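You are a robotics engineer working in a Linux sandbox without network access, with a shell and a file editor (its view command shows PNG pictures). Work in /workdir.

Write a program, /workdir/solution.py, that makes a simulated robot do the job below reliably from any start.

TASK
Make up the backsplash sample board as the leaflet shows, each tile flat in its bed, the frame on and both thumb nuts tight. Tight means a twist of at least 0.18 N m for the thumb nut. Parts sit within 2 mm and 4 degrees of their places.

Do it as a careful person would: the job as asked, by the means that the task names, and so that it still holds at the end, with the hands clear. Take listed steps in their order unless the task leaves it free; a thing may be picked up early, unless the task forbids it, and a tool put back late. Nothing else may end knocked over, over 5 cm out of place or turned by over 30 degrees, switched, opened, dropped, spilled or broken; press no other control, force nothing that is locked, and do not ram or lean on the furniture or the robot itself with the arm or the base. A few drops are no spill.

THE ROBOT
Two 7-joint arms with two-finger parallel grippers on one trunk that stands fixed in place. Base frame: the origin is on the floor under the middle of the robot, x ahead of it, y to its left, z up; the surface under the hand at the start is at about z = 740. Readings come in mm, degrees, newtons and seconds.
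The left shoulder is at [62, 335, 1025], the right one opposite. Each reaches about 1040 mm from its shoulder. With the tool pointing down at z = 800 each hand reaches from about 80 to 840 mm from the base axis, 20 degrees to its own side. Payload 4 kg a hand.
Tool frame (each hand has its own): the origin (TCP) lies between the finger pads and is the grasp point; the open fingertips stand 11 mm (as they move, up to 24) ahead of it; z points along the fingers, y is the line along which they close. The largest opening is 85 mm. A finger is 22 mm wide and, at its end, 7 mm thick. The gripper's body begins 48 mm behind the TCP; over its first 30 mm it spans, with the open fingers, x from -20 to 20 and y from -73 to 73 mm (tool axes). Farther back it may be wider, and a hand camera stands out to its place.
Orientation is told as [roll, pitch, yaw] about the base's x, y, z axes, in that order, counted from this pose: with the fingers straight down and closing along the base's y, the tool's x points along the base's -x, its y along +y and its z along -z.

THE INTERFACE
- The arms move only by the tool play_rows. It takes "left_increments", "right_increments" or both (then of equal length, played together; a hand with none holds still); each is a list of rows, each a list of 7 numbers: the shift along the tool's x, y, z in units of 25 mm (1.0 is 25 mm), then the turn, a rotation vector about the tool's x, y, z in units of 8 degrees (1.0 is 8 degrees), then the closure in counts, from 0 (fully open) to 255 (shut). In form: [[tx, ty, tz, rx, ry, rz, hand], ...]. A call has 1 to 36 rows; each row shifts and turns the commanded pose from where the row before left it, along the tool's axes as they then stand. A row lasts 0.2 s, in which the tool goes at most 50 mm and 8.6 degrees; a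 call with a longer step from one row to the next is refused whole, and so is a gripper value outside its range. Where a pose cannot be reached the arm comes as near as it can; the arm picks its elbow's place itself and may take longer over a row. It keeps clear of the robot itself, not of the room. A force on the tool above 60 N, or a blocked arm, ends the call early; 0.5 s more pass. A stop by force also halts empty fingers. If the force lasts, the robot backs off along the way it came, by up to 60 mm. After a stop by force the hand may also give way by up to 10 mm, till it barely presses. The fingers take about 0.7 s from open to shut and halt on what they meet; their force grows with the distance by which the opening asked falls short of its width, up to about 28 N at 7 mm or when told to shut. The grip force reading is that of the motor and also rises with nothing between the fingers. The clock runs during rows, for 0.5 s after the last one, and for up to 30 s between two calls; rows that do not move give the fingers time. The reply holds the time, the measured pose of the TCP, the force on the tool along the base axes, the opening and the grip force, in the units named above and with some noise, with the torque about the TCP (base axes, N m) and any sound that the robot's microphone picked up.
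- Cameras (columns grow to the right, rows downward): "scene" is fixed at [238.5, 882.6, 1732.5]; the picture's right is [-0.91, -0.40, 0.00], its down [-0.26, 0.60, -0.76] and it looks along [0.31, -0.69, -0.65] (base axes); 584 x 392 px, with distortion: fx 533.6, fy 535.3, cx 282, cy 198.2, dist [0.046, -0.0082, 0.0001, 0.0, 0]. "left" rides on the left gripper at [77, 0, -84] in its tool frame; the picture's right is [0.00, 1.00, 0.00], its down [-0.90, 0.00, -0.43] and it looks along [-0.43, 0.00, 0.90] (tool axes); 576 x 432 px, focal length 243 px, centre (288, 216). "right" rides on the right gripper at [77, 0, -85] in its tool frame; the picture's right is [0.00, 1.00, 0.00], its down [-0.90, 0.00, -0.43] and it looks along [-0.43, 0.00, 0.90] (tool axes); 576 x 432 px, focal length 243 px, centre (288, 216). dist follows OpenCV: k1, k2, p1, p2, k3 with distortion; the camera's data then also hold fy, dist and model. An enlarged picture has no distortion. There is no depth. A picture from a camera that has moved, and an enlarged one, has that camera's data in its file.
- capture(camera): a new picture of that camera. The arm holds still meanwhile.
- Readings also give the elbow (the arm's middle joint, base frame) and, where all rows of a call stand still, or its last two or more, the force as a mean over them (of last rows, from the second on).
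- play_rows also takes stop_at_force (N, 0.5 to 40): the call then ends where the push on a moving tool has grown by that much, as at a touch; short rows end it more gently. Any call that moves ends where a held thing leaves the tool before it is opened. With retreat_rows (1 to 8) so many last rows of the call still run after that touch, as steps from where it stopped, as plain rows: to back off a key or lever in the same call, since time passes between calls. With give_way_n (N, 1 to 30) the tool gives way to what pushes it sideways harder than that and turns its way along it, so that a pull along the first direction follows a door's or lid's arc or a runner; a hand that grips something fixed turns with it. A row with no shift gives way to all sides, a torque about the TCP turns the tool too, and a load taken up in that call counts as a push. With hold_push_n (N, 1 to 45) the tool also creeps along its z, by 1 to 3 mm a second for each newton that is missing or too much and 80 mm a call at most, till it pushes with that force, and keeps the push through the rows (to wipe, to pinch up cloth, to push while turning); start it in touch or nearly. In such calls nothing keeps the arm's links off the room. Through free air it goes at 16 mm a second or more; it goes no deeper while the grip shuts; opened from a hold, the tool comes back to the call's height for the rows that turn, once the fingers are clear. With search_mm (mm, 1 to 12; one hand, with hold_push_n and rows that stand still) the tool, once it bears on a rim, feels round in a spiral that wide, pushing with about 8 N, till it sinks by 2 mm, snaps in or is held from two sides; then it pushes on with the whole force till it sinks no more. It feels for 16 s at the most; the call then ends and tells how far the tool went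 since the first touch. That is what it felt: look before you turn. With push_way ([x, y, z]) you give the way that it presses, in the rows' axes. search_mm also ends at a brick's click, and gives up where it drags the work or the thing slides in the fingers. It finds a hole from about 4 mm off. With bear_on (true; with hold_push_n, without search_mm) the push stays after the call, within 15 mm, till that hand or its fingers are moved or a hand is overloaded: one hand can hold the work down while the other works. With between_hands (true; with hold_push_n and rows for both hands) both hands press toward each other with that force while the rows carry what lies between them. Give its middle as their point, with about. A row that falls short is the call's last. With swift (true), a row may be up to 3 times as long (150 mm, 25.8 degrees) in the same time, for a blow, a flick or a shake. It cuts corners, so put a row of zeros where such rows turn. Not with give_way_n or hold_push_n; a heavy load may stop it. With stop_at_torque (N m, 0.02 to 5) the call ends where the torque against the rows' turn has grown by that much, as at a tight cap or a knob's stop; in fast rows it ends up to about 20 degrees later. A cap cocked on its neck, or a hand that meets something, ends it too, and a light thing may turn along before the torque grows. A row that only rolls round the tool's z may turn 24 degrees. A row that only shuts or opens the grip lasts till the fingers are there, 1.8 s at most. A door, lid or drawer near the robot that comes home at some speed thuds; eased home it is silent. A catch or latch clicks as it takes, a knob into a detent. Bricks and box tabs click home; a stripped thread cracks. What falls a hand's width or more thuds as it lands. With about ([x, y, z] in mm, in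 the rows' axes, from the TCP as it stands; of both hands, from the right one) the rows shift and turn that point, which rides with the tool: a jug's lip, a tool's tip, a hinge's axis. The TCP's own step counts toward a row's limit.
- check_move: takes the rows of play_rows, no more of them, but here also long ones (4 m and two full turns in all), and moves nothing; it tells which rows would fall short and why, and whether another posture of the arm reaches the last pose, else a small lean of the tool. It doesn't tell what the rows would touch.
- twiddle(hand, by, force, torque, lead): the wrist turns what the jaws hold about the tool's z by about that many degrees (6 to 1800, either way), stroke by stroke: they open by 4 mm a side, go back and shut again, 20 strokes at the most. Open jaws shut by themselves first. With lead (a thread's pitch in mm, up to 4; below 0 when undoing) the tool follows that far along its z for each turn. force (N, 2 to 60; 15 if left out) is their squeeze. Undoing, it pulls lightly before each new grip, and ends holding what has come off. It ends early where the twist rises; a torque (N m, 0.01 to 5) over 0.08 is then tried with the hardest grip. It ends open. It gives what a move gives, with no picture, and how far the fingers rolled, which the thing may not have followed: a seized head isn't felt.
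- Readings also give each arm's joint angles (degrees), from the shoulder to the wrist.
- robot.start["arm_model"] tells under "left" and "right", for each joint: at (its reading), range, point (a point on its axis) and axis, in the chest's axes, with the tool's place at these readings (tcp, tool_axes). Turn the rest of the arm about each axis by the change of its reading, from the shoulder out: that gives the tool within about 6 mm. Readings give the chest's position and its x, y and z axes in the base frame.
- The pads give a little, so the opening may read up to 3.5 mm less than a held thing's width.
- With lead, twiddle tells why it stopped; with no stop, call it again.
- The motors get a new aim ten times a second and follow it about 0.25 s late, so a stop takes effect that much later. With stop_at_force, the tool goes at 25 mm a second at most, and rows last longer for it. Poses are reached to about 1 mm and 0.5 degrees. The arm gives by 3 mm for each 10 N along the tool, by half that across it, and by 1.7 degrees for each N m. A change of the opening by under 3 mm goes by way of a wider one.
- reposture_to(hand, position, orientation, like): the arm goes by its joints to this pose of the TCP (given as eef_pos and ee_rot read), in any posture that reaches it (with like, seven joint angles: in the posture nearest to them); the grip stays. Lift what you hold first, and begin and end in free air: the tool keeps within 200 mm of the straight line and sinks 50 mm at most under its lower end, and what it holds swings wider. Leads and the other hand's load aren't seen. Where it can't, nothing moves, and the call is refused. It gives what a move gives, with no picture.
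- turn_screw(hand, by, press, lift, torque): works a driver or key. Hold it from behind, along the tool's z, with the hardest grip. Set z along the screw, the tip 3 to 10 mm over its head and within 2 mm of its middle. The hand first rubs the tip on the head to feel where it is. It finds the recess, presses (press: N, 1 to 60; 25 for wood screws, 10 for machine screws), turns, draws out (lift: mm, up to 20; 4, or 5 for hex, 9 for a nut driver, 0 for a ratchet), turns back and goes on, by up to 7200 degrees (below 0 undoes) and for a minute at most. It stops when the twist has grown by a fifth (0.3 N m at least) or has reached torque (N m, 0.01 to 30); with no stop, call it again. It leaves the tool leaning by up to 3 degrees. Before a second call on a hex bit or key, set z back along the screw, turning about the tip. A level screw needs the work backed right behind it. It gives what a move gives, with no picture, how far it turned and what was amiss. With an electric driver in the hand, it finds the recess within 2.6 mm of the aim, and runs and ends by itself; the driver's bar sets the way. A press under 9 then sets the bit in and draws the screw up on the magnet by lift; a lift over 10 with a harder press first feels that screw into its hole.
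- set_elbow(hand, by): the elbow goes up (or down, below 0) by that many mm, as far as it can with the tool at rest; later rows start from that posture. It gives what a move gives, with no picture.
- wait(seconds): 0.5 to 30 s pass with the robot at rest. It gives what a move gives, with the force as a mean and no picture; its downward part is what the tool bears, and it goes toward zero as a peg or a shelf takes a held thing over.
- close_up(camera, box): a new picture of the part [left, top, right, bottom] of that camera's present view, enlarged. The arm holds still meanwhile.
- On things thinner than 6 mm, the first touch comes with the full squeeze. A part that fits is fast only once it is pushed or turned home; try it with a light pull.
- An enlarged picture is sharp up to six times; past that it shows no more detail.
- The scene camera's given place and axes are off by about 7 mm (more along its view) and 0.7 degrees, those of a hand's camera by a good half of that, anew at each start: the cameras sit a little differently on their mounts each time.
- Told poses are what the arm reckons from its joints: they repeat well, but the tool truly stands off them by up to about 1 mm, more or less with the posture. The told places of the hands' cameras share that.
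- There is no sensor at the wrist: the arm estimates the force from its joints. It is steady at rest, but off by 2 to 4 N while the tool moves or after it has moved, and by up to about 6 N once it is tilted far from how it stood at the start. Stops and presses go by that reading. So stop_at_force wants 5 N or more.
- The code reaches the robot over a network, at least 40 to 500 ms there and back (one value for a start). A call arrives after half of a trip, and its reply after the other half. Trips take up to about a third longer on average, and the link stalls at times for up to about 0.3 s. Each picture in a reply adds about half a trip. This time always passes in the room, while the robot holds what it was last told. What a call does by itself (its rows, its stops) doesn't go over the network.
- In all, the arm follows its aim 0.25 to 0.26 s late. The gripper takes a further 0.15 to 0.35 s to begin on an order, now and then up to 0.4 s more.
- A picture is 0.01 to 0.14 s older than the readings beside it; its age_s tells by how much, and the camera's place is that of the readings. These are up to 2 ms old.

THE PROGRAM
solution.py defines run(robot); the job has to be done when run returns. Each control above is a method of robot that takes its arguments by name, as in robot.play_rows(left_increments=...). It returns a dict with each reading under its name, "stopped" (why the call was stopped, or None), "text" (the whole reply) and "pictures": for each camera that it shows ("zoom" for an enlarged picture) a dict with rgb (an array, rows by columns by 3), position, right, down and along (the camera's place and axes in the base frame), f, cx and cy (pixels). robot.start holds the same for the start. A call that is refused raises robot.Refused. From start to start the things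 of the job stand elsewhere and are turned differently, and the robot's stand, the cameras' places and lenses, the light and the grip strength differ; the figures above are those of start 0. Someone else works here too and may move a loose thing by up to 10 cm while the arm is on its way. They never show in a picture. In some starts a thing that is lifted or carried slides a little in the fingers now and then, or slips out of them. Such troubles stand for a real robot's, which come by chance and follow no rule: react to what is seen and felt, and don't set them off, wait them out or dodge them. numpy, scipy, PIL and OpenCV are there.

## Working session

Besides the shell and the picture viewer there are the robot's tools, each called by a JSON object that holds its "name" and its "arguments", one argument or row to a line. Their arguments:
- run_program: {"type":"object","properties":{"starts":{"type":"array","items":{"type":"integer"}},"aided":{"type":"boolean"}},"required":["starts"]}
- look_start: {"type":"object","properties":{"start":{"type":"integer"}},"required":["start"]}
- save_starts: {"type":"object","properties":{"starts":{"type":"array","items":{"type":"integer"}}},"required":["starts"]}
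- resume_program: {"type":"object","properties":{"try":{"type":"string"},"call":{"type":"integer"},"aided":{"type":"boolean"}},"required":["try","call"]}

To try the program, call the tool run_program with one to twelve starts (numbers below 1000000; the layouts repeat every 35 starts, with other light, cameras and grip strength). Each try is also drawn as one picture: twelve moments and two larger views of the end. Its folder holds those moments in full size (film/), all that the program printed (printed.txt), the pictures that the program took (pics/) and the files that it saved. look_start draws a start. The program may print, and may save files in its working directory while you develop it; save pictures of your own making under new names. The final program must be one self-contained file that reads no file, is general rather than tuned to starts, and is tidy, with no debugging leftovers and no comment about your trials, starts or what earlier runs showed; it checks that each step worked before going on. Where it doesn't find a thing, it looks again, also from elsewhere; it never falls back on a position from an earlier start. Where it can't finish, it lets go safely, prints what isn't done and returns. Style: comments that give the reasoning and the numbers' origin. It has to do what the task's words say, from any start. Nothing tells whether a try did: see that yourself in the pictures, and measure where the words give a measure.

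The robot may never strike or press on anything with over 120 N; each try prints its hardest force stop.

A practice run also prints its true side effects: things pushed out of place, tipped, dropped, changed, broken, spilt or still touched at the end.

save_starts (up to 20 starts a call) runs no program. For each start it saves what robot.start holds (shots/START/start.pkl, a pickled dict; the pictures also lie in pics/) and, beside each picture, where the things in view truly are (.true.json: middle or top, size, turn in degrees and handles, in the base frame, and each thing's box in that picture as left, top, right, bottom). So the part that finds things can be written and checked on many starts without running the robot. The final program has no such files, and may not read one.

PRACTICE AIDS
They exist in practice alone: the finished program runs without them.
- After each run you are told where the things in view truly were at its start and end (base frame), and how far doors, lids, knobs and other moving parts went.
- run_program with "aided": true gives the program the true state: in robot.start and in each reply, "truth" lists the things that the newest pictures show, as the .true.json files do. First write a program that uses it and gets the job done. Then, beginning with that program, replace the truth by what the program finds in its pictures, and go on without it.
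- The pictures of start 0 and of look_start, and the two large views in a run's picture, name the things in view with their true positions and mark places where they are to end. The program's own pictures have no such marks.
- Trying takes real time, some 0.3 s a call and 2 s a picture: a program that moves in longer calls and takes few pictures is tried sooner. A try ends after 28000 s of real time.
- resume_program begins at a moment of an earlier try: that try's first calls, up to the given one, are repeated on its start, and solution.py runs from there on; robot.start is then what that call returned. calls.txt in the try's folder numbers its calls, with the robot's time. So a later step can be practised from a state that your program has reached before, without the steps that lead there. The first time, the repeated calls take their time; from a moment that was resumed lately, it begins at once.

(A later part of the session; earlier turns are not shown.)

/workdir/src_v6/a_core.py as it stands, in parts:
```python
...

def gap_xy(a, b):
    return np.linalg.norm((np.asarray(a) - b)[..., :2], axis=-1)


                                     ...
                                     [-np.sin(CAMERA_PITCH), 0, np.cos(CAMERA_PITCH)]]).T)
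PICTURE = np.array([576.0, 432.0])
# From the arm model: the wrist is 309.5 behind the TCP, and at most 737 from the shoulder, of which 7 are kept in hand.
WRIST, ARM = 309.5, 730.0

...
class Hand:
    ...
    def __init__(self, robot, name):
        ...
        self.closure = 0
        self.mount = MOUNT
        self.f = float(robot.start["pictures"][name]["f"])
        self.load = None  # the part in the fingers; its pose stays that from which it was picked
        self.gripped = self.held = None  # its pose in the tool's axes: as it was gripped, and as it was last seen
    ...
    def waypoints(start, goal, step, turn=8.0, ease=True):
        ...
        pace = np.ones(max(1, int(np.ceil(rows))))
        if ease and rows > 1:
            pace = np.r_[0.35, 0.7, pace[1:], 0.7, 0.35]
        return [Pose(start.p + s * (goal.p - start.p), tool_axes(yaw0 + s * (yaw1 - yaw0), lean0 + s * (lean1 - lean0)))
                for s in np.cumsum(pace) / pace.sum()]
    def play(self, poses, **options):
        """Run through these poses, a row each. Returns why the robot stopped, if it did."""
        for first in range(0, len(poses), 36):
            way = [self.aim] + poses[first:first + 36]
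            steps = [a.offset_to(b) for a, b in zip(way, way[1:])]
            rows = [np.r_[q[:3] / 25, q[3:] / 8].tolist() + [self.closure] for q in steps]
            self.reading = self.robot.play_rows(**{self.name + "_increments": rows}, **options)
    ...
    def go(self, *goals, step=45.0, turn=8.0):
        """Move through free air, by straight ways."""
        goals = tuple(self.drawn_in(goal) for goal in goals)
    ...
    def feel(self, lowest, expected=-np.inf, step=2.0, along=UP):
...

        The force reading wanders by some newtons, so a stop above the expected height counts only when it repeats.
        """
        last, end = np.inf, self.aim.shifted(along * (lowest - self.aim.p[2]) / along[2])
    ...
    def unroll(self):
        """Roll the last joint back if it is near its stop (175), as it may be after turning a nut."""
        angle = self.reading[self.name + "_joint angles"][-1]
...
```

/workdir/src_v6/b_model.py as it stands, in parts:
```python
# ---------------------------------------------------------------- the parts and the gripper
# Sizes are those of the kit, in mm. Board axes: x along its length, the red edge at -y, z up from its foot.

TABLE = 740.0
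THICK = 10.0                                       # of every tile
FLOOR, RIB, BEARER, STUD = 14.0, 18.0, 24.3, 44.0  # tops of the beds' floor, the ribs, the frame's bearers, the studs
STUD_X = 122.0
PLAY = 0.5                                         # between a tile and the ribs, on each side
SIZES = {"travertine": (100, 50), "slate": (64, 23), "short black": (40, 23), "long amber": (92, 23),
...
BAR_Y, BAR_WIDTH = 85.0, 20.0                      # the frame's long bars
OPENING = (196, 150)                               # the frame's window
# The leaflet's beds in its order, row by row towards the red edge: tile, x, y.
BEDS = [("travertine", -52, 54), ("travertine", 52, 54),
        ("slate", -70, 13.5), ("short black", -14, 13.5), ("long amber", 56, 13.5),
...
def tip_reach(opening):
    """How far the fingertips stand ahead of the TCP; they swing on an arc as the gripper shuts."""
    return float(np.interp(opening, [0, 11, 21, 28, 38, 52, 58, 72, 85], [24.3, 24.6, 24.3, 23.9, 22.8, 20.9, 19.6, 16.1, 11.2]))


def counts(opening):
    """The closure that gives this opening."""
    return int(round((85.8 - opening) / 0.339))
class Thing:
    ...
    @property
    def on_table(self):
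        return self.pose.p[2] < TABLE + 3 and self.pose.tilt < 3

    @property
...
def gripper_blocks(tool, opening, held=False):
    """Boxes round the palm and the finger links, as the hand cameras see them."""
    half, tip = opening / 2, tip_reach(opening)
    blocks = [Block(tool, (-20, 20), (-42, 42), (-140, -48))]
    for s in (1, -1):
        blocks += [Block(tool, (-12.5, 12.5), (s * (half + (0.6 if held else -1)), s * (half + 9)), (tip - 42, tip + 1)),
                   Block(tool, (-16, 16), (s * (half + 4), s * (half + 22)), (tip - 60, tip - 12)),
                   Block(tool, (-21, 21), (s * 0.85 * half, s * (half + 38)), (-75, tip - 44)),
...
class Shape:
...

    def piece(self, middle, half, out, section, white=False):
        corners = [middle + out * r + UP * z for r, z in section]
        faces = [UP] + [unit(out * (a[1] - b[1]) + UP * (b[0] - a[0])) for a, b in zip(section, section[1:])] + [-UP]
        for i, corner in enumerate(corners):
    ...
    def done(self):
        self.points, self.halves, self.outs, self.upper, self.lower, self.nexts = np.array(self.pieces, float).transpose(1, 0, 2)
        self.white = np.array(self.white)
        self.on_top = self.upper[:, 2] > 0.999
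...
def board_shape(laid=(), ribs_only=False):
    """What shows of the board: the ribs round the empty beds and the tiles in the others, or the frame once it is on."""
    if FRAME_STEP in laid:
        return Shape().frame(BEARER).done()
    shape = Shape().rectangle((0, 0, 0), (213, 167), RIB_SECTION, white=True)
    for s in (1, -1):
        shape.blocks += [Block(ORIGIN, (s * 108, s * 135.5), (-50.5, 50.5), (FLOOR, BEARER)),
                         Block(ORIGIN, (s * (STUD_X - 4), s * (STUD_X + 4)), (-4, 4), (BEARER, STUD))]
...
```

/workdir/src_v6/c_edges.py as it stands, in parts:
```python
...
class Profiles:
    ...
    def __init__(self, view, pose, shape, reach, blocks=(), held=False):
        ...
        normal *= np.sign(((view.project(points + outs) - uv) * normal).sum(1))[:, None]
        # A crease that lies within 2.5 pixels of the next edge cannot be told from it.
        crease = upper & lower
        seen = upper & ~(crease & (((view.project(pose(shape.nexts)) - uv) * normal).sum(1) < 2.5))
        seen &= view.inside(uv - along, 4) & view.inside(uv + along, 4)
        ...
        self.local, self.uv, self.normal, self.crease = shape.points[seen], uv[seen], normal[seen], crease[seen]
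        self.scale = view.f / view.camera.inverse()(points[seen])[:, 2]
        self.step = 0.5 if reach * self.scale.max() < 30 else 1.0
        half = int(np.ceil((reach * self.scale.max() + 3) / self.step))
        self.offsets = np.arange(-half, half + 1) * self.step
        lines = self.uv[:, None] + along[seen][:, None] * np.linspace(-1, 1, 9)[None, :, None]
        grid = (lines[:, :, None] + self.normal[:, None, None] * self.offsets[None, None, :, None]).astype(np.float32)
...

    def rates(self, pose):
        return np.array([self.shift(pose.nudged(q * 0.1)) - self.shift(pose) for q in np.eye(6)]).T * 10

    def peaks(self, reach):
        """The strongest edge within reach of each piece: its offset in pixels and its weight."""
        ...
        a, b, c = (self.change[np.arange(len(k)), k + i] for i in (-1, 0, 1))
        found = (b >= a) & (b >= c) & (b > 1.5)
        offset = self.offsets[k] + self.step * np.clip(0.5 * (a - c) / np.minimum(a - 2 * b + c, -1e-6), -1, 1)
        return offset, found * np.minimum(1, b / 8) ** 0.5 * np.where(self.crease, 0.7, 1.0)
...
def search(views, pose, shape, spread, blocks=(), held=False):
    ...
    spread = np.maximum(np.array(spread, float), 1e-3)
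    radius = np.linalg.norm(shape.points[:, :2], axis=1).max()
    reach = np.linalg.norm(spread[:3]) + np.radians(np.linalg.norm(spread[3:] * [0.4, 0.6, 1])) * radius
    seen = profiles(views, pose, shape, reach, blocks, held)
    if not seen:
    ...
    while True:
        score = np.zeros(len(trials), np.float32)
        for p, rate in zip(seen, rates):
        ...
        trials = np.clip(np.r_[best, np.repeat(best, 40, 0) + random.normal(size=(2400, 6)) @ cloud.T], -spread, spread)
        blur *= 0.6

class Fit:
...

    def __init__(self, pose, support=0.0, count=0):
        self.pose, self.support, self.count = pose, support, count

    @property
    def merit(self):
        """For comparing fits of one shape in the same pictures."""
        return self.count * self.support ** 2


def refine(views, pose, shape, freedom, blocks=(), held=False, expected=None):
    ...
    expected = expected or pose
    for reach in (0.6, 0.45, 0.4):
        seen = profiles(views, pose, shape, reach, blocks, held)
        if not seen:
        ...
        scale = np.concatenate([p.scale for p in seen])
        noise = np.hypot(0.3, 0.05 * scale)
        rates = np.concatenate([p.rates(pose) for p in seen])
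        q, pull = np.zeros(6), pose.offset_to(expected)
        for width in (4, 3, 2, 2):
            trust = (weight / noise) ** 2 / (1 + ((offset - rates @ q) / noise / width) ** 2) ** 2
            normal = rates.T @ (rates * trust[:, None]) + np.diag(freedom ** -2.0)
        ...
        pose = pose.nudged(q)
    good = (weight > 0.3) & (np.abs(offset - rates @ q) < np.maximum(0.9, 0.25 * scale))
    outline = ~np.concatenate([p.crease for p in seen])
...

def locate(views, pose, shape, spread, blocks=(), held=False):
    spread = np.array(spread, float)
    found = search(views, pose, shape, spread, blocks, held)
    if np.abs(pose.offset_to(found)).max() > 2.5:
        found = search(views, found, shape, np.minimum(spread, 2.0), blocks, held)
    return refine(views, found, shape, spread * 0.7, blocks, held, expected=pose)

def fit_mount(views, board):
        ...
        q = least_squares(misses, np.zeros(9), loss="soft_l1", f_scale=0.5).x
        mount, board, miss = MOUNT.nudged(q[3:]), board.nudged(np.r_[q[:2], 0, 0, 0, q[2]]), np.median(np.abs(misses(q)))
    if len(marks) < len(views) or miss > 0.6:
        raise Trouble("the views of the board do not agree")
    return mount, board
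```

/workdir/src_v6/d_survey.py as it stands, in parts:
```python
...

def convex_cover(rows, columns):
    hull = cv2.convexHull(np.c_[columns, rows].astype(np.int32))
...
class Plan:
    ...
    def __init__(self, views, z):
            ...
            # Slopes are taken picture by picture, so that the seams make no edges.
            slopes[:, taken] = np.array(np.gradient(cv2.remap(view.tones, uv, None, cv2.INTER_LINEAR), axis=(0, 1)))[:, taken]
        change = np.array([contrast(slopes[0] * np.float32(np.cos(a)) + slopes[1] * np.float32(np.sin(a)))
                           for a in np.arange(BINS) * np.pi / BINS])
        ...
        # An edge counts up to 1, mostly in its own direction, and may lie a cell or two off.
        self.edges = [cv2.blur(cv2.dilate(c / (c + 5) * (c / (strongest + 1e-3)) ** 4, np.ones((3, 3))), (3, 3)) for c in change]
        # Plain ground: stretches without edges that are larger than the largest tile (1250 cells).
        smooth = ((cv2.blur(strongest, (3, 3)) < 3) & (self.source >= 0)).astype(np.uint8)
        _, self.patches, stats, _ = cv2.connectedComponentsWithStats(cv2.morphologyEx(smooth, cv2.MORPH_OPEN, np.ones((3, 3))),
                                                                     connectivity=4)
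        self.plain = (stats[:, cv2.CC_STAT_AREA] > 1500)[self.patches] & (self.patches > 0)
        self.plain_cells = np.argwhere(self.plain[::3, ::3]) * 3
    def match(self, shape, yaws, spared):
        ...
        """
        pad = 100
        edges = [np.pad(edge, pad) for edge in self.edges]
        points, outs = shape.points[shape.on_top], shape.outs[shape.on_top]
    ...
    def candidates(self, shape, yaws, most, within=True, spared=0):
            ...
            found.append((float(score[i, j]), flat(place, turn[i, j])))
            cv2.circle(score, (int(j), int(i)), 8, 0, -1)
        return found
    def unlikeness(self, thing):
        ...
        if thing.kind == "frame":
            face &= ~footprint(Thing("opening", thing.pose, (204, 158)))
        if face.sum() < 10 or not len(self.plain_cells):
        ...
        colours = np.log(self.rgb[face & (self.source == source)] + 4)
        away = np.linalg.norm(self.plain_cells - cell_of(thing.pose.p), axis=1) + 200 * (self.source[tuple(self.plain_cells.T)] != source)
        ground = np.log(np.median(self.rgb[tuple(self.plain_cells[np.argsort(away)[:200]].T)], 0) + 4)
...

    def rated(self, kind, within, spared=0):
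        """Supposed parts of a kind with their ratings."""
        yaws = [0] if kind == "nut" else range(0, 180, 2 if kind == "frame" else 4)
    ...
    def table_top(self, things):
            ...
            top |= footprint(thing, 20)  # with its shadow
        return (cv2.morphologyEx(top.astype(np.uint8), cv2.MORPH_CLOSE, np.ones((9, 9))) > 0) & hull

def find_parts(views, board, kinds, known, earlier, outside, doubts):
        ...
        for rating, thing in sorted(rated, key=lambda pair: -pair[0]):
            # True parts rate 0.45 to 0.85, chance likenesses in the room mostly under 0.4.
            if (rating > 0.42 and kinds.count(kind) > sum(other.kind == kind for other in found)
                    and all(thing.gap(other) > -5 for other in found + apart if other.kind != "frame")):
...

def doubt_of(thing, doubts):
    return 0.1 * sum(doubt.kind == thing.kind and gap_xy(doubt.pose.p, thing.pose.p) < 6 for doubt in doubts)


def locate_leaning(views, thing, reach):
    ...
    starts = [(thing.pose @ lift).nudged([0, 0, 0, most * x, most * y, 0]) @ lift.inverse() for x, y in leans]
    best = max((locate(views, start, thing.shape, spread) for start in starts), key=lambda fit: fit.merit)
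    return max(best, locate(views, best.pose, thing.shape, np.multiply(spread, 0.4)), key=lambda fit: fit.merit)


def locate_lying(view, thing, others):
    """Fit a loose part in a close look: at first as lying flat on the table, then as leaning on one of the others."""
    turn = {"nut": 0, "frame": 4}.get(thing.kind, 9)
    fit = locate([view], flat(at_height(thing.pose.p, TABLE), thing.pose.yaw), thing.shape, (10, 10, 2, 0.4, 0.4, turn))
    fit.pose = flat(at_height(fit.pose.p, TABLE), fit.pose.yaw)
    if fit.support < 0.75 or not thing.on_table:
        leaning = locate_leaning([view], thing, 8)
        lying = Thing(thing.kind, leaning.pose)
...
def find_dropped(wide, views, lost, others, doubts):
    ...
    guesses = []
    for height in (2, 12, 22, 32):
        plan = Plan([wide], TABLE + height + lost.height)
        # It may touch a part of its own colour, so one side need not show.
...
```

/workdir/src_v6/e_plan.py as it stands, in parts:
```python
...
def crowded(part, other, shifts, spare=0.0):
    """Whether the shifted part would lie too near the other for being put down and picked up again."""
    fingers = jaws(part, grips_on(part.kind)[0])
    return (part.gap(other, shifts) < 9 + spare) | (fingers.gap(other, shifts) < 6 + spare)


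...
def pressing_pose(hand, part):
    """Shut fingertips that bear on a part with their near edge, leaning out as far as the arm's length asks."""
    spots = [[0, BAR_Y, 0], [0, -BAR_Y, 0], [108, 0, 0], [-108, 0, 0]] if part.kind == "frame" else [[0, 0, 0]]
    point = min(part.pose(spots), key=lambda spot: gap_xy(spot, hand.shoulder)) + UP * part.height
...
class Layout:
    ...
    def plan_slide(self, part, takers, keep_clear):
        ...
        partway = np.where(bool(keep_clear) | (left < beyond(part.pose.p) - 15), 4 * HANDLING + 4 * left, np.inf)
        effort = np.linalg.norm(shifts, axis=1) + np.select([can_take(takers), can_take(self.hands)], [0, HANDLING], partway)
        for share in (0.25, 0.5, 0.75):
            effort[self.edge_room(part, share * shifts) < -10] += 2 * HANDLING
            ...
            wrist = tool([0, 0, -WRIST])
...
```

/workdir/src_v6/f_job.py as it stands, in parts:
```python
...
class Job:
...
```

View /workdir/pics/s.png

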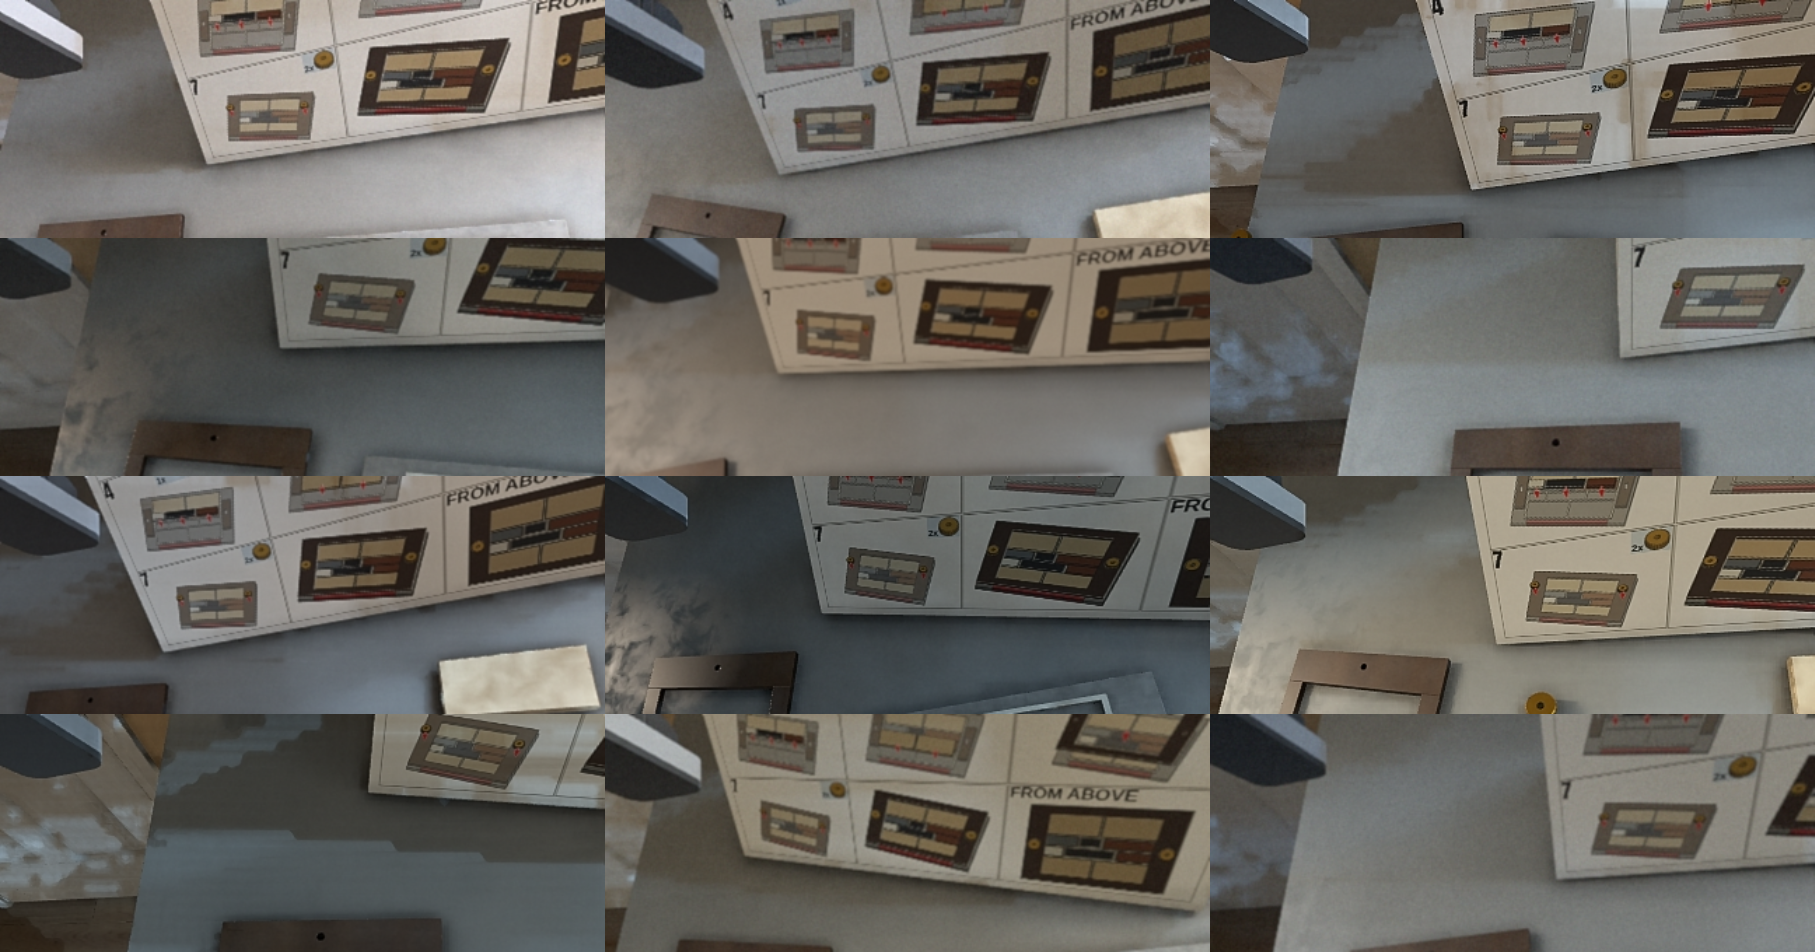

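```bash
cd /workdir; cat > /tmp/e6.py <<'E'
import sys; sys.path.insert(0,'/workdir')
from ed import sub
sub('src/a_core.py',[
("""def gap_xy(a, b):
""",'''def gap_xy(a, b):
    """The level distance between points."""
'''),
("""PICTURE = np.array([576.0, 432.0])
""","""PICTURE = np.array([576.0, 432.0])
MOST_ROWS, ROW_SHIFT, ROW_TURN = 36, 25.0, 8.0  # of play_rows: rows in a call, and the units of a row
"""),
("""        for first in range(0, len(poses), 36):
            way = [self.aim] + poses[first:first + 36]
""","""        for first in range(0, len(poses), MOST_ROWS):
            way = [self.aim] + poses[first:first + MOST_ROWS]
"""),
("np.r_[q[:3] / 25, q[3:] / 8]","np.r_[q[:3] / ROW_SHIFT, q[3:] / ROW_TURN]"),
("""        if ease and rows > 1:
""","""        if ease and rows > 1:
            # Two short rows at each end; together they stand for more than the one that they replace.
"""),
('"""Move through free air, by straight ways."""','"""Move through free air by straight ways, a little under the 50 mm and 8.6 degrees that a row may take."""'),
("""        """+'"""'+"""Roll the last joint back if it is near its stop (175), as it may be after turning a nut.""","""        """+'"""'+"""Roll the last joint back if it is within 50 degrees of its stop at 175, as it may be after turning a nut."""),
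("""        The force reading wanders by some newtons, so a stop above the expected height counts only when it repeats.
""","""        The force reading wanders by up to 4 N, so the stop is set at 6, and one above the expected height counts only
        when it repeats.
"""),
])
sub('src/b_model.py',[
("""# Sizes are those of the kit, in mm. Board axes: x along its length, the red edge at -y, z up from its foot.

TABLE = 740.0
""","""# Sizes are those of the kit. Board axes: x along its length, the red edge at -y, z up from its foot.

TABLE = 740.0                                      # as the robot's data give it; each hand feels for it as well
"""),
("""STUD_X = 122.0
""","""STUD_X, STUD_WIDTH, BEARER_WIDTH = 122.0, 6.0, 26.0
"""),
("""    return float(np.interp(opening, [0, 11, 21, 28, 38, 52, 58, 72, 85], [24.3, 24.6, 24.3, 23.9, 22.8, 20.9, 19.6, 16.1, 11.2]))
""","""    return float(np.interp(opening, [0, 11, 21, 28, 38, 52, 58, 72, 85],
                           [24.3, 24.6, 24.3, 23.9, 22.8, 20.9, 19.6, 16.1, 11.2]))
"""),
('"""The closure that gives this opening."""','"""The closure that gives this opening; the 255 counts span the stroke evenly."""'),
("""    def on_table(self):
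""",'''    def on_table(self):
        """Whether it lies flat on the table, as far as one picture can tell."""
'''),
("""        blocks += [Block(tool, (-12.5, 12.5), (s * (half + (0.6 if held else -1)), s * (half + 9)), (tip - 42, tip + 1)),
""","""        blocks += [Block(tool, (-12.5, 12.5), (s * pad, s * (half + 9)), (tip - 42, tip + 1)),
"""),
("""    half, tip = opening / 2, tip_reach(opening)
""","""    half, tip = opening / 2, tip_reach(opening)
    pad = half + (0.6 if held else -1)
"""),
("""        self.points, self.halves, self.outs, self.upper, self.lower, self.nexts = np.array(self.pieces, float).transpose(1, 0, 2)
""","""        columns = np.array(self.pieces, float).transpose(1, 0, 2)
        self.points, self.halves, self.outs, self.upper, self.lower, self.nexts = columns
"""),
("""    def piece(self, middle, half, out, section, white=False):
""",'''    def piece(self, middle, half, out, section, white=False):
        """Each edge of the section: its middle, half its run, outward, the faces that meet in it, the next edge."""
'''),
('"""What shows of the board: the ribs round the empty beds and the tiles in the others, or the frame once it is on."""',
 '"""What shows of the board: ribs round the empty beds and tiles in the others, or the frame once it is on."""'),
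("""    shape = Shape().rectangle((0, 0, 0), (213, 167), RIB_SECTION, white=True)
    for s in (1, -1):
""","""    shape = Shape().rectangle((0, 0, 0), OUTER_RIB, RIB_SECTION, white=True)
    for s in (1, -1):
        # The bearers and the studs hide some of the ribs.
"""),
("""OPENING = (196, 150)                               # the frame's window
""","""OPENING = (196, 150)                               # the frame's window
OUTER_RIB = (213, 167)                             # round all the beds
"""),
])
sub('src/c_edges.py',[
("""        # A crease that lies within 2.5 pixels of the next edge cannot be told from it.
        crease = upper & lower
""","""        # A crease, which shows both its faces, is fainter than an outline; within 2.5 pixels of the next edge it
        # cannot be told from that.
        crease = upper & lower
"""),
("""        self.scale = view.f / view.camera.inverse()(points[seen])[:, 2]
""","""        self.scale = view.f / view.camera.inverse()(points[seen])[:, 2]  # pixels to a mm
"""),
("""        lines = self.uv[:, None]""","""        # Nine lines across each piece are averaged, against the grain of the camera and of the stone.
        lines = self.uv[:, None]"""),
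("""    def rates(self, pose):
""",'''    def rates(self, pose):
        """The pieces' shifts for a unit change of each of the pose's six numbers."""
'''),
("""        found = (b >= a) & (b >= c) & (b > 1.5)
""","""        # Grain alone gives slopes of about 1; from 8 on an edge counts fully. A parabola finds its place.
        found = (b >= a) & (b >= c) & (b > 1.5)
"""),
("""    def peaks(self, reach):""",'''    def scores(self, shifts, blur):
        """For each row of shifts, the sum of the edges that the pieces meet there, give or take blur (mm)."""
        width = blur * np.median(self.scale) / self.step
        strength = (np.sqrt(self.change) * np.where(self.crease, 0.55, 1.0)[:, None]).astype(np.float32)
        strength = cv2.dilate(strength, np.ones((1, 2 * int(width / 2) + 1)))
        strength = cv2.GaussianBlur(strength, (0, 1), max(0.5, 0.7 * width))
        columns = np.clip(np.rint(shifts / self.step).astype(int) + len(self.offsets) // 2, 0, len(self.offsets) - 1)
        return strength[np.arange(len(strength)), columns].sum(1)

    def peaks(self, reach):'''),
(("        score = np.zeros(len(trials), np.float32)","        blur *= 0.6"),"""        score = sum(p.scores(trials @ rate.T, blur) for p, rate in zip(seen, rates))
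        score *= 1 - 0.01 * ((trials / spread) ** 2).sum(1)  # of equal fits, the nearer one
        best = trials[np.argsort(-score)[:60]]
        # An enlarged picture resolves some 0.15 mm.
        if blur < 0.16:
            return pose.nudged(best[0])
        # New trials scatter round the best ones, widest in the directions that move the edges least.
        firmness = moves.T @ moves / len(moves) / (0.6 * blur) ** 2 + np.diag((spread / 3) ** -2.0)
        scatter = random.normal(size=(2400, 6)) @ np.linalg.cholesky(np.linalg.inv(firmness)).T
        trials = np.clip(np.r_[best, np.repeat(best, 40, 0) + scatter], -spread, spread)
"""),
("""    radius = np.linalg.norm(shape.points[:, :2], axis=1).max()
""","""    radius = np.linalg.norm(shape.points[:, :2], axis=1).max()
    # How far an edge may lie off; seen from above, a lean shifts it about half as much as a turn.
"""),
("""    def __init__(self, pose, support=0.0, count=0):
        self.pose, self.support, self.count = pose, support, count

    @property
    def merit(self):
        \"\"\"For comparing fits of one shape in the same pictures.\"\"\"
        return self.count * self.support ** 2
""","""    def __init__(self, pose, support=0.0, count=0):
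        self.pose, self.support, self.count = pose, support, count
        self.merit = count * support ** 2  # for comparing fits of one shape in the same pictures


def best_fit(fits):
    return max(fits, key=lambda fit: fit.merit)
"""),
("""    for reach in (0.6, 0.45, 0.4):
""","""    # The reach stays under half the 1.2 mm between a tile's bevel and its outline.
    for reach in (0.6, 0.45, 0.4):
"""),
("""        noise = np.hypot(0.3, 0.05 * scale)
""","""        noise = np.hypot(0.3, 0.05 * scale)  # 0.3 pixels in the picture and 0.05 mm in the shape
"""),
("""        for width in (4, 3, 2, 2):
""","""        # Pieces that miss by several times the noise lose their weight.
        for width in (4, 3, 2, 2):
"""),
("""    good = (weight > 0.3)""","""    # A piece agrees if it has a clear edge within a pixel or a quarter of a millimetre.
    good = (weight > 0.3)"""),
("""def locate(views, pose, shape, spread, blocks=(), held=False):
    spread = np.array(spread, float)
    found = search(views, pose, shape, spread, blocks, held)
""",'''def locate(views, pose, shape, spread, blocks=(), held=False):
    """Search, then refine. blocks hide edges; held tells that the thing is in the fingers."""
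    spread = np.array(spread, float)
    found = search(views, pose, shape, spread, blocks, held)
    # The search is linear about its starting pose, so after a long step it is repeated.
'''),
("""    mount = MOUNT
    for spread""","""    mount = MOUNT
    # The first round allows for the errors of the mount and of the survey, the second for what is left of them.
    for spread"""),
("""        mount, board, miss = MOUNT.nudged(q[3:]), board.nudged(np.r_[q[:2], 0, 0, 0, q[2]]), np.median(np.abs(misses(q)))
    if len(marks) < len(views) or miss > 0.6:
""","""        miss = np.median(np.abs(misses(q)))
        mount, board = MOUNT.nudged(q[3:]), board.nudged(np.r_[q[:2], 0, 0, 0, q[2]])
    # The arm's own errors, of up to 1 mm, leave about half of that.
    if len(marks) < len(views) or miss > 0.6:
"""),
])
sub('src/d_survey.py',[
("""def convex_cover(rows, columns):""","""def square(cells):
    return np.ones((cells, cells))


def convex_cover(rows, columns):"""),
("""            slopes[:, taken] = np.array(np.gradient(cv2.remap(view.tones, uv, None, cv2.INTER_LINEAR), axis=(0, 1)))[:, taken]
""","""            tones = cv2.remap(view.tones, uv, None, cv2.INTER_LINEAR)
            slopes[:, taken] = np.array(np.gradient(tones, axis=(0, 1)))[:, taken]
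"""),
("""        self.edges = [cv2.blur(cv2.dilate(c / (c + 5) * (c / (strongest + 1e-3)) ** 4, np.ones((3, 3))), (3, 3)) for c in change]
""","""        edges = change / (change + 5) * (change / (strongest + 1e-3)) ** 4
        self.edges = [cv2.blur(cv2.dilate(edge, square(3)), (3, 3)) for edge in edges]
"""),
(("        _, self.patches, stats, _ =","        self.plain = "),"""        smooth = cv2.morphologyEx(smooth, cv2.MORPH_OPEN, square(3))
        _, self.patches, stats, _ = cv2.connectedComponentsWithStats(smooth, connectivity=4)
"""),
("        pad = 100\n","        pad = 100  # cells; more than half the frame's diagonal\n"),
("cv2.circle(score, (int(j), int(i)), 8, 0, -1)","cv2.circle(score, (int(j), int(i)), 8, 0, -1)  # no two parts have their middles within 16 mm"),
('Thing("opening", thing.pose, (204, 158)))','Thing("opening", thing.pose, OPENING), 4)'),
(("        away = np.linalg.norm(self.plain_cells","    def rated("),"""        # The table's colour is that of the nearest plain ground, if possible in the same picture.
        away = np.linalg.norm(self.plain_cells - cell_of(thing.pose.p), axis=1)
        away += 200 * (self.source[tuple(self.plain_cells.T)] != source)
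        ground = np.log(np.median(self.rgb[tuple(self.plain_cells[np.argsort(away)[:200]].T)], 0) + 4)
        colour = np.median(colours, 0)
        uneven = np.percentile(np.abs(colours - colour).max(1), 70)
        light, light_range, warmth, warmth_range = LOOKS[material(thing.kind)]
        colour -= ground
        misses = np.array([(colour.mean() - light) / light_range, (colour[0] - colour[2] - warmth) / warmth_range])
        # Stone and glass vary by a fifth over their face, shiny brass by half.
        return 0.05 * misses @ misses + 0.3 * max(0.0, uneven - (0.5 if thing.kind == "nut" else 0.2))

"""),
('"""Supposed parts of a kind with their ratings."""','"""Supposed parts of a kind, rated from 0 to 1 by their outline and their face."""'),
("cv2.MORPH_CLOSE, np.ones((9, 9)))","cv2.MORPH_CLOSE, square(9))"),
("            # True parts rate 0.45 to 0.85, chance likenesses in the room mostly under 0.4.\n","            # Up to 0.4, no more of the outline shows than clutter gives by chance.\n"),
("""def doubt_of(thing, doubts):
""",'''def doubt_of(thing, doubts):
    """Each failed look takes enough off a rating to drop a part that is merely remembered."""
'''),
("""    best = max((locate(views, start, thing.shape, spread) for start in starts), key=lambda fit: fit.merit)
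    return max(best, locate(views, best.pose, thing.shape, np.multiply(spread, 0.4)), key=lambda fit: fit.merit)
""","""    best = best_fit(locate(views, start, thing.shape, spread) for start in starts)
    return best_fit([best, locate(views, best.pose, thing.shape, np.multiply(spread, 0.4))])
"""),
("""    turn = {"nut": 0, "frame": 4}.get(thing.kind, 9)
""","""    # The survey is good to some 5 mm and to one step of its turns; twice that is searched.
    turn = {"nut": 0, "frame": 4}.get(thing.kind, 9)
"""),
("""    if fit.support < 0.75 or not thing.on_table:
""","""    # A whole side that does not agree speaks for a lean, but the freer fit has to be clearly better.
    if fit.support < 0.75 or not thing.on_table:
"""),
("""    for height in (2, 12, 22, 32):
""","""    for height in (2, 12, 22, 32):  # on the table, on a tile or in a bed, on laid tiles, on the frame
"""),
])
sub('src/e_plan.py',[
("""        effort = np.linalg.norm(shifts, axis=1) + np.select([can_take(takers), can_take(self.hands)], [0, HANDLING], partway)
""","""        effort = np.select([can_take(takers), can_take(self.hands)], [0, HANDLING], partway)
        effort += np.linalg.norm(shifts, axis=1)
"""),
("""            efforts.append(np.where(in_reach(hand, wrist, -10) & in_reach(hand, wrist + shifts, -5), effort + 3 * tool.tilt, np.inf))
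""","""            reached = in_reach(hand, wrist, -10) & in_reach(hand, wrist + shifts, -5)
            efforts.append(np.where(reached, effort + 3 * tool.tilt, np.inf))
"""),
("""    fingers = jaws(part, grips_on(part.kind)[0])
""","""    fingers = jaws(part, grips_on(part.kind)[0])
    # The survey may have each of the two 3 mm off.
"""),
("""    spots = [[0, BAR_Y, 0], [0, -BAR_Y, 0], [108, 0, 0], [-108, 0, 0]] if""","""    # The frame is pressed on the middle of one of its bars, clear of the holes.
    spots = [[0, BAR_Y, 0], [0, -BAR_Y, 0], [108, 0, 0], [-108, 0, 0]] if"""),
("""        # The map stops some 5 mm short of the table's real edge.
""","""        # The map stops some 5 mm short of the table's edge, whose own slope does not count as plain ground.
"""),
])
E
python3 /tmp/e6.py; sed -n 1,30p src/f_job.py >/dev/null; awk 'length>120{print FILENAME":"FNR": "$0}' src/[a-e]_*.py
```

```text
(no output)
```

```bash
cd /workdir; cat build.sh; wc -l src/*.py; cat src/a_core.py
```

```text
#!/bin/bash
cd /workdir
if [ "$1" = final ]; then cat src/[a-z]_*.py > solution.py; else cat src/[a-z]_*.py src/dev.py $1 > solution.py; fi
python3 -m pyflakes solution.py 2>/dev/null | head; python3 -c "import ast;ast.parse(open('solution.py').read())"
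cd /tmp && python3 -c "import runpy;runpy.run_path(\"/workdir/solution.py\")"
   323 src/a_core.py
   214 src/b_model.py
   182 src/c_edges.py
   236 src/d_survey.py
   100 src/dev.py
   248 src/e_plan.py
   819 src/f_job.py
  2122 total
"""Makes up the backsplash sample board: ten tiles in the leaflet's order, the frame, two thumb nuts.

Everything is measured with the hand cameras, by fitting the parts' known edges to the pictures. The job runs as a
loop of single actions, each planned afresh from what lies where. When a check fails, the hands let go, the table is
surveyed again and the loop goes on from what is then seen. Lengths are in mm, angles in degrees.
"""

from contextlib import suppress
from copy import copy

import cv2
import numpy as np
from scipy.optimize import least_squares
from scipy.spatial.transform import Rotation


class Trouble(Exception):
    """A step did not work out; the caller may look again and retry."""


# ---------------------------------------------------------------- geometry

UP = np.array([0.0, 0.0, 1.0])
TOOL_DOWN = np.diag([-1.0, 1.0, -1.0])  # the tool's axes at roll, pitch and yaw 0


def unit(v):
    v = np.asarray(v, float)
    return v / max(np.linalg.norm(v), 1e-9)


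def spin(vector):
    """Rotation matrix of a rotation vector."""
    return Rotation.from_rotvec(np.radians(np.asarray(vector, float))).as_matrix()


def rot_z(degrees):
    return spin([0, 0, degrees])


def heading(degrees):
    return np.array([np.cos(np.radians(degrees)), np.sin(np.radians(degrees)), 0.0])


def azimuth(v):
    return float(np.degrees(np.arctan2(v[1], v[0])))


def wrap(degrees, period=360.0):
    return (degrees + period / 2) % period - period / 2


def at_height(p, z):
    return np.array([p[0], p[1], z], float)


def gap_xy(a, b):
    """The level distance between points."""
    return np.linalg.norm((np.asarray(a) - b)[..., :2], axis=-1)


class Pose:
    """A rigid placement: origin p and axes R (columns)."""

    def __init__(self, p, R=None):
        self.p = np.array(p, float)
        self.R = np.eye(3) if R is None else np.array(R, float)

    def __matmul__(self, other):
        return Pose(self.p + self.R @ other.p, self.R @ other.R)

    def __call__(self, points):
        return np.asarray(points, float) @ self.R.T + self.p

    def inverse(self):
        return Pose(-self.R.T @ self.p, self.R.T)

    def turned(self, degrees):
        """Turned about its own z."""
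        return Pose(self.p, self.R @ rot_z(degrees))

    def shifted(self, by):
        return Pose(self.p + by, self.R)

    def raised(self, by):
        return self.shifted(UP * by)

    def at(self, z):
        return Pose(at_height(self.p, z), self.R)

    def nudged(self, q):
        """Shifted by q[:3] and turned by q[3:] in its own axes."""
        return self @ Pose(q[:3], spin(q[3:6]))

    def offset_to(self, other):
        """The inverse of nudged."""
        d = self.inverse() @ other
        return np.r_[d.p, np.degrees(Rotation.from_matrix(d.R).as_rotvec())]

    @property
    def yaw(self):
        return azimuth(self.R[:, 0])

    @property
    def tilt(self):
        return float(np.degrees(np.arccos(min(1.0, abs(self.R[2, 2])))))


ORIGIN = Pose([0, 0, 0])


def flat(p, yaw):
    return Pose(p, rot_z(yaw))


def tool_axes(yaw, lean=(0, 0, 0)):
    """Fingers down, turned by yaw, then leant by a level rotation vector."""
    return spin(lean) @ rot_z(yaw) @ TOOL_DOWN


def yaw_and_lean(R):
    """The inverse of tool_axes. The yaw runs from 0 to 360, because the wrists' ranges are centred on 180."""
    axis = np.cross(UP, -R[:, 2])
    lean = unit(axis) * np.degrees(np.arctan2(np.linalg.norm(axis), -R[2, 2]))
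    return azimuth((spin(-lean) @ R @ TOOL_DOWN)[:, 0]) % 360, lean


# ---------------------------------------------------------------- the hands and their cameras

# The hand camera as the robot's data give it: its place on the tool, looking 25.5 degrees towards the fingers.
CAMERA_PITCH = np.radians(25.5)
MOUNT = Pose([77, 0, -85], np.array([[0, 1, 0],
                                     [-np.cos(CAMERA_PITCH), 0, -np.sin(CAMERA_PITCH)],
                                     [-np.sin(CAMERA_PITCH), 0, np.cos(CAMERA_PITCH)]]).T)
PICTURE = np.array([576.0, 432.0])
MOST_ROWS, ROW_SHIFT, ROW_TURN = 36, 25.0, 8.0  # of play_rows: rows in a call, and the units of a row
# From the arm model: the wrist is 309.5 behind the TCP, and at most 737 from the shoulder, of which 7 are kept in hand.
WRIST, ARM = 309.5, 730.0


def camera_axes(picture):
    u, _, vt = np.linalg.svd(np.array([picture[k] for k in ("right", "down", "along")], float).T)
    return u @ vt


class View:
    """One picture with the pose of the camera and of the tool that carries it."""

    def __init__(self, picture, tool, mount, opening):
        self.rgb = np.asarray(picture["rgb"])
        # The darks are lifted, so that an edge counts alike in sun and shade.
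        self.tones = cv2.GaussianBlur(128 * np.log1p(self.rgb.astype(np.float32) / 40), (0, 0), 0.7)
        self.f = float(picture["f"])
        self.centre = np.array([picture["cx"], picture["cy"]], float) - 0.5
        self.tool = tool
        self.camera = tool @ mount
        self.opening = opening

    def project(self, points, camera=None):
        q = (camera or self.camera).inverse()(points)
        return self.centre + self.f * q[..., :2] / np.maximum(q[..., 2:], 1.0)

    def inside(self, uv, margin):
        return ((uv > margin) & (uv < np.array(self.rgb.shape[1::-1]) - 1 - margin)).all(-1)

    def middle_at(self, z):
        """Where the middle of the picture meets the level z."""
        ray = self.camera.R @ np.r_[(np.array(self.rgb.shape[1::-1]) / 2 - self.centre) / self.f, 1]
        return self.camera.p + ray * (z - self.camera.p[2]) / ray[2]


class Hand:
    """One arm, moved by absolute poses. aim mirrors the robot's commanded pose, from which the rows count."""

    def __init__(self, robot, name):
        self.robot, self.name = robot, name
        self.side = 1 if name == "left" else -1
        self.reading = robot.start
        self.excess = 0.0  # by how much the arm tells its height too high
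        chest = Pose(robot.start["chest position"], np.array(robot.start["chest axes"], float).T)
        self.shoulder = chest(robot.start["arm_model"][name]["point"][1])
        self.aim = self.pose
        self.closure = 0
        self.mount = MOUNT
        self.f = float(robot.start["pictures"][name]["f"])
        self.load = None  # the part in the fingers; its pose stays that from which it was picked
        self.gripped = self.held = None  # its pose in the tool's axes: as it was gripped, and as it was last seen

    @property
    def pose(self):
        turn = Rotation.from_euler("xyz", self.reading[self.name + "_ee_rot"], degrees=True)
        return Pose(self.reading[self.name + "_eef_pos"], turn.as_matrix() @ TOOL_DOWN).raised(-self.excess)

    @property
    def opening(self):
        return float(self.reading[self.name + "_opening"])

    @property
    def tips(self):
        """The height of the fingertips."""
        return self.pose([0, 0, tip_reach(self.opening)])[2]

    @staticmethod
    def waypoints(start, goal, step, turn=8.0, ease=True):
        """Poses along a straight way, at most step and turn apart; the yaw never passes the wrist's stop."""
        (yaw0, lean0), (yaw1, lean1) = yaw_and_lean(start.R), yaw_and_lean(goal.R)
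        if abs(yaw1 - yaw0) > 300:
            yaw1 = yaw0 + wrap(yaw1 - yaw0)
        rows = max(np.linalg.norm(goal.p - start.p) / step, (abs(yaw1 - yaw0) + np.linalg.norm(lean1 - lean0)) / turn)
        pace = np.ones(max(1, int(np.ceil(rows))))
        if ease and rows > 1:
            # Two short rows at each end; together they stand for more than the one that they replace.
            pace = np.r_[0.35, 0.7, pace[1:], 0.7, 0.35]
        return [Pose(start.p + s * (goal.p - start.p), tool_axes(yaw0 + s * (yaw1 - yaw0), lean0 + s * (lean1 - lean0)))
                for s in np.cumsum(pace) / pace.sum()]

    def play(self, poses, **options):
        """Run through these poses, a row each. Returns why the robot stopped, if it did."""
        for first in range(0, len(poses), MOST_ROWS):
            way = [self.aim] + poses[first:first + MOST_ROWS]
            steps = [a.offset_to(b) for a, b in zip(way, way[1:])]
            rows = [np.r_[q[:3] / ROW_SHIFT, q[3:] / ROW_TURN].tolist() + [self.closure] for q in steps]
            self.reading = self.robot.play_rows(**{self.name + "_increments": rows}, **options)
            self.aim = way[-1]
            if self.reading["stopped"]:
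                # The robot leaves its commanded pose on the rows' line, as far along as the tool got.
                now = self.pose
                line = [a.nudged(q * s) for a, q in zip(way, steps) for s in np.linspace(0, 1, 11)]
                nearest = min(line, key=lambda pose: np.linalg.norm(pose.offset_to(now)))
                self.aim = nearest if np.linalg.norm(nearest.offset_to(now)) < 2 else now
                return self.reading["stopped"]
        return None

    def follow(self, poses):
        stopped = self.play(poses)
        if stopped:
            raise Trouble(f"the {self.name} arm {stopped}")

    def drawn_in(self, pose):
        """The pose, shifted towards the shoulder if the straight arm would fall short of it."""
        wrist = pose([0, 0, -WRIST]) - self.shoulder
        out = at_height(wrist, 0)
        return pose.shifted(-unit(out) * max(0.0, np.linalg.norm(out) - np.sqrt(ARM ** 2 - wrist[2] ** 2)))

    def go(self, *goals, step=45.0, turn=8.0):
        """Move through free air by straight ways, a little under the 50 mm and 8.6 degrees that a row may take."""
        goals = tuple(self.drawn_in(goal) for goal in goals)
        for _ in range(3):
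            self.follow([pose for a, b in zip((self.aim,) + goals, goals) for pose in self.waypoints(a, b, step, turn)])
            if np.abs(self.aim.offset_to(self.pose)).max() < 1.6:
                return
            # Joint friction accounts for less than that, so the commanded pose was not where it was thought to be.
            self.aim, goals = self.pose, goals[-1:]
        if np.abs(goals[-1].offset_to(self.pose)).max() > 4:
            raise Trouble(f"the {self.name} arm cannot reach its goal")

    def settle(self, goal, within=0.3, tries=4):
        """Joint friction leaves the tool some 0.5 mm short, so the aim is led on by part of what is missing.

        A lean of some tenths of a degree is left alone: a wrist joint that breaks free throws the tool by a millimetre.
        """
        for attempt in range(tries):
            miss = self.pose.offset_to(goal) * [1, 1, 1, 0, 0, 1]
            if np.abs(miss * [1, 1, 0.4, 0, 0, 0.8]).max() <= within * (1 + 0.15 * attempt):
                break
            self.play([self.aim.nudged(0.65 * miss)])

    def feel(self, lowest, expected=-np.inf, step=2.0, along=UP):
        """Go down gently till the tool bears on something, at most to the TCP height lowest. Tells whether it bears.

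        The force reading wanders by up to 4 N, so the stop is set at 6, and one above the expected height counts only
        when it repeats.
        """
        last, end = np.inf, self.aim.shifted(along * (lowest - self.aim.p[2]) / along[2])
        while self.play(self.waypoints(self.aim, end, step, ease=False), stop_at_force=6):
            height = self.pose.p[2]
            if height < expected or height > last - 0.7:
                return True
            last = height
        # An outstretched arm is so soft that the force may stay under the stop, but the tool then hangs back.
        return self.pose.p[2] > lowest + 3

    def level(self):
        """The fingertips rest on the table: heights count from here on. What the camera sees stays where it is."""
        error = self.tips - TABLE
        self.excess += error
        self.aim = self.aim.raised(-error)
        self.mount = self.mount.shifted([0, 0, -error])

    def grip(self, closure):
        self.closure = closure
        self.play([self.aim])

    def unroll(self):
        """Roll the last joint back if it is within 50 degrees of its stop at 175, as it may be after turning a nut."""
        angle = self.reading[self.name + "_joint angles"][-1]
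        if abs(angle) > 125:
            self.follow([self.aim.turned(-self.side * angle * share) for share in np.linspace(0, 1, 24)[1:]])

    def unwind(self, pose):
        """Go by the joints to an elbow-up posture whose last joint is mid-range at yaw 180."""
        bearing = azimuth(pose.p - self.shoulder)
        like = [-self.side * bearing, 30, 0, 75, 0, 75, self.side * (180 + bearing - yaw_and_lean(pose.R)[0])]
        turn = Rotation.from_matrix(pose.R @ TOOL_DOWN).as_euler("xyz", degrees=True)
        self.reading = self.robot.reposture_to(hand=self.name, position=pose.p.tolist(), orientation=turn.tolist(),
                                               like=[float(v) for v in like])
        self.aim = self.pose

    def look(self, points=None):
        """A picture, enlarged as far as it can be with these points in it; past six times it would gain nothing."""
        box = None
        if points is not None:
            q = (self.pose @ self.mount).inverse()(points)
            uv = np.clip(PICTURE / 2 + self.f * q[:, :2] / np.maximum(q[:, 2:], 1.0), 0, PICTURE)
            share = max(1 / 6, (np.ptp(uv, axis=0) / PICTURE).max())
            if share < 0.9:
                half = share * PICTURE / 2
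                middle = np.clip((uv.min(0) + uv.max(0)) / 2, half, PICTURE - half)
                box = [int(round(v)) for v in np.r_[middle - half, middle + half]]
        reply = self.robot.close_up(camera=self.name, box=box) if box else self.robot.capture(camera=self.name)
        picture = reply["pictures"]["zoom" if box else self.name]
        # The camera's axes tell how the tool is turned more finely than the readings do.
        return View(picture, Pose(self.pose.p, camera_axes(picture) @ MOUNT.R.T), self.mount, self.opening)
```

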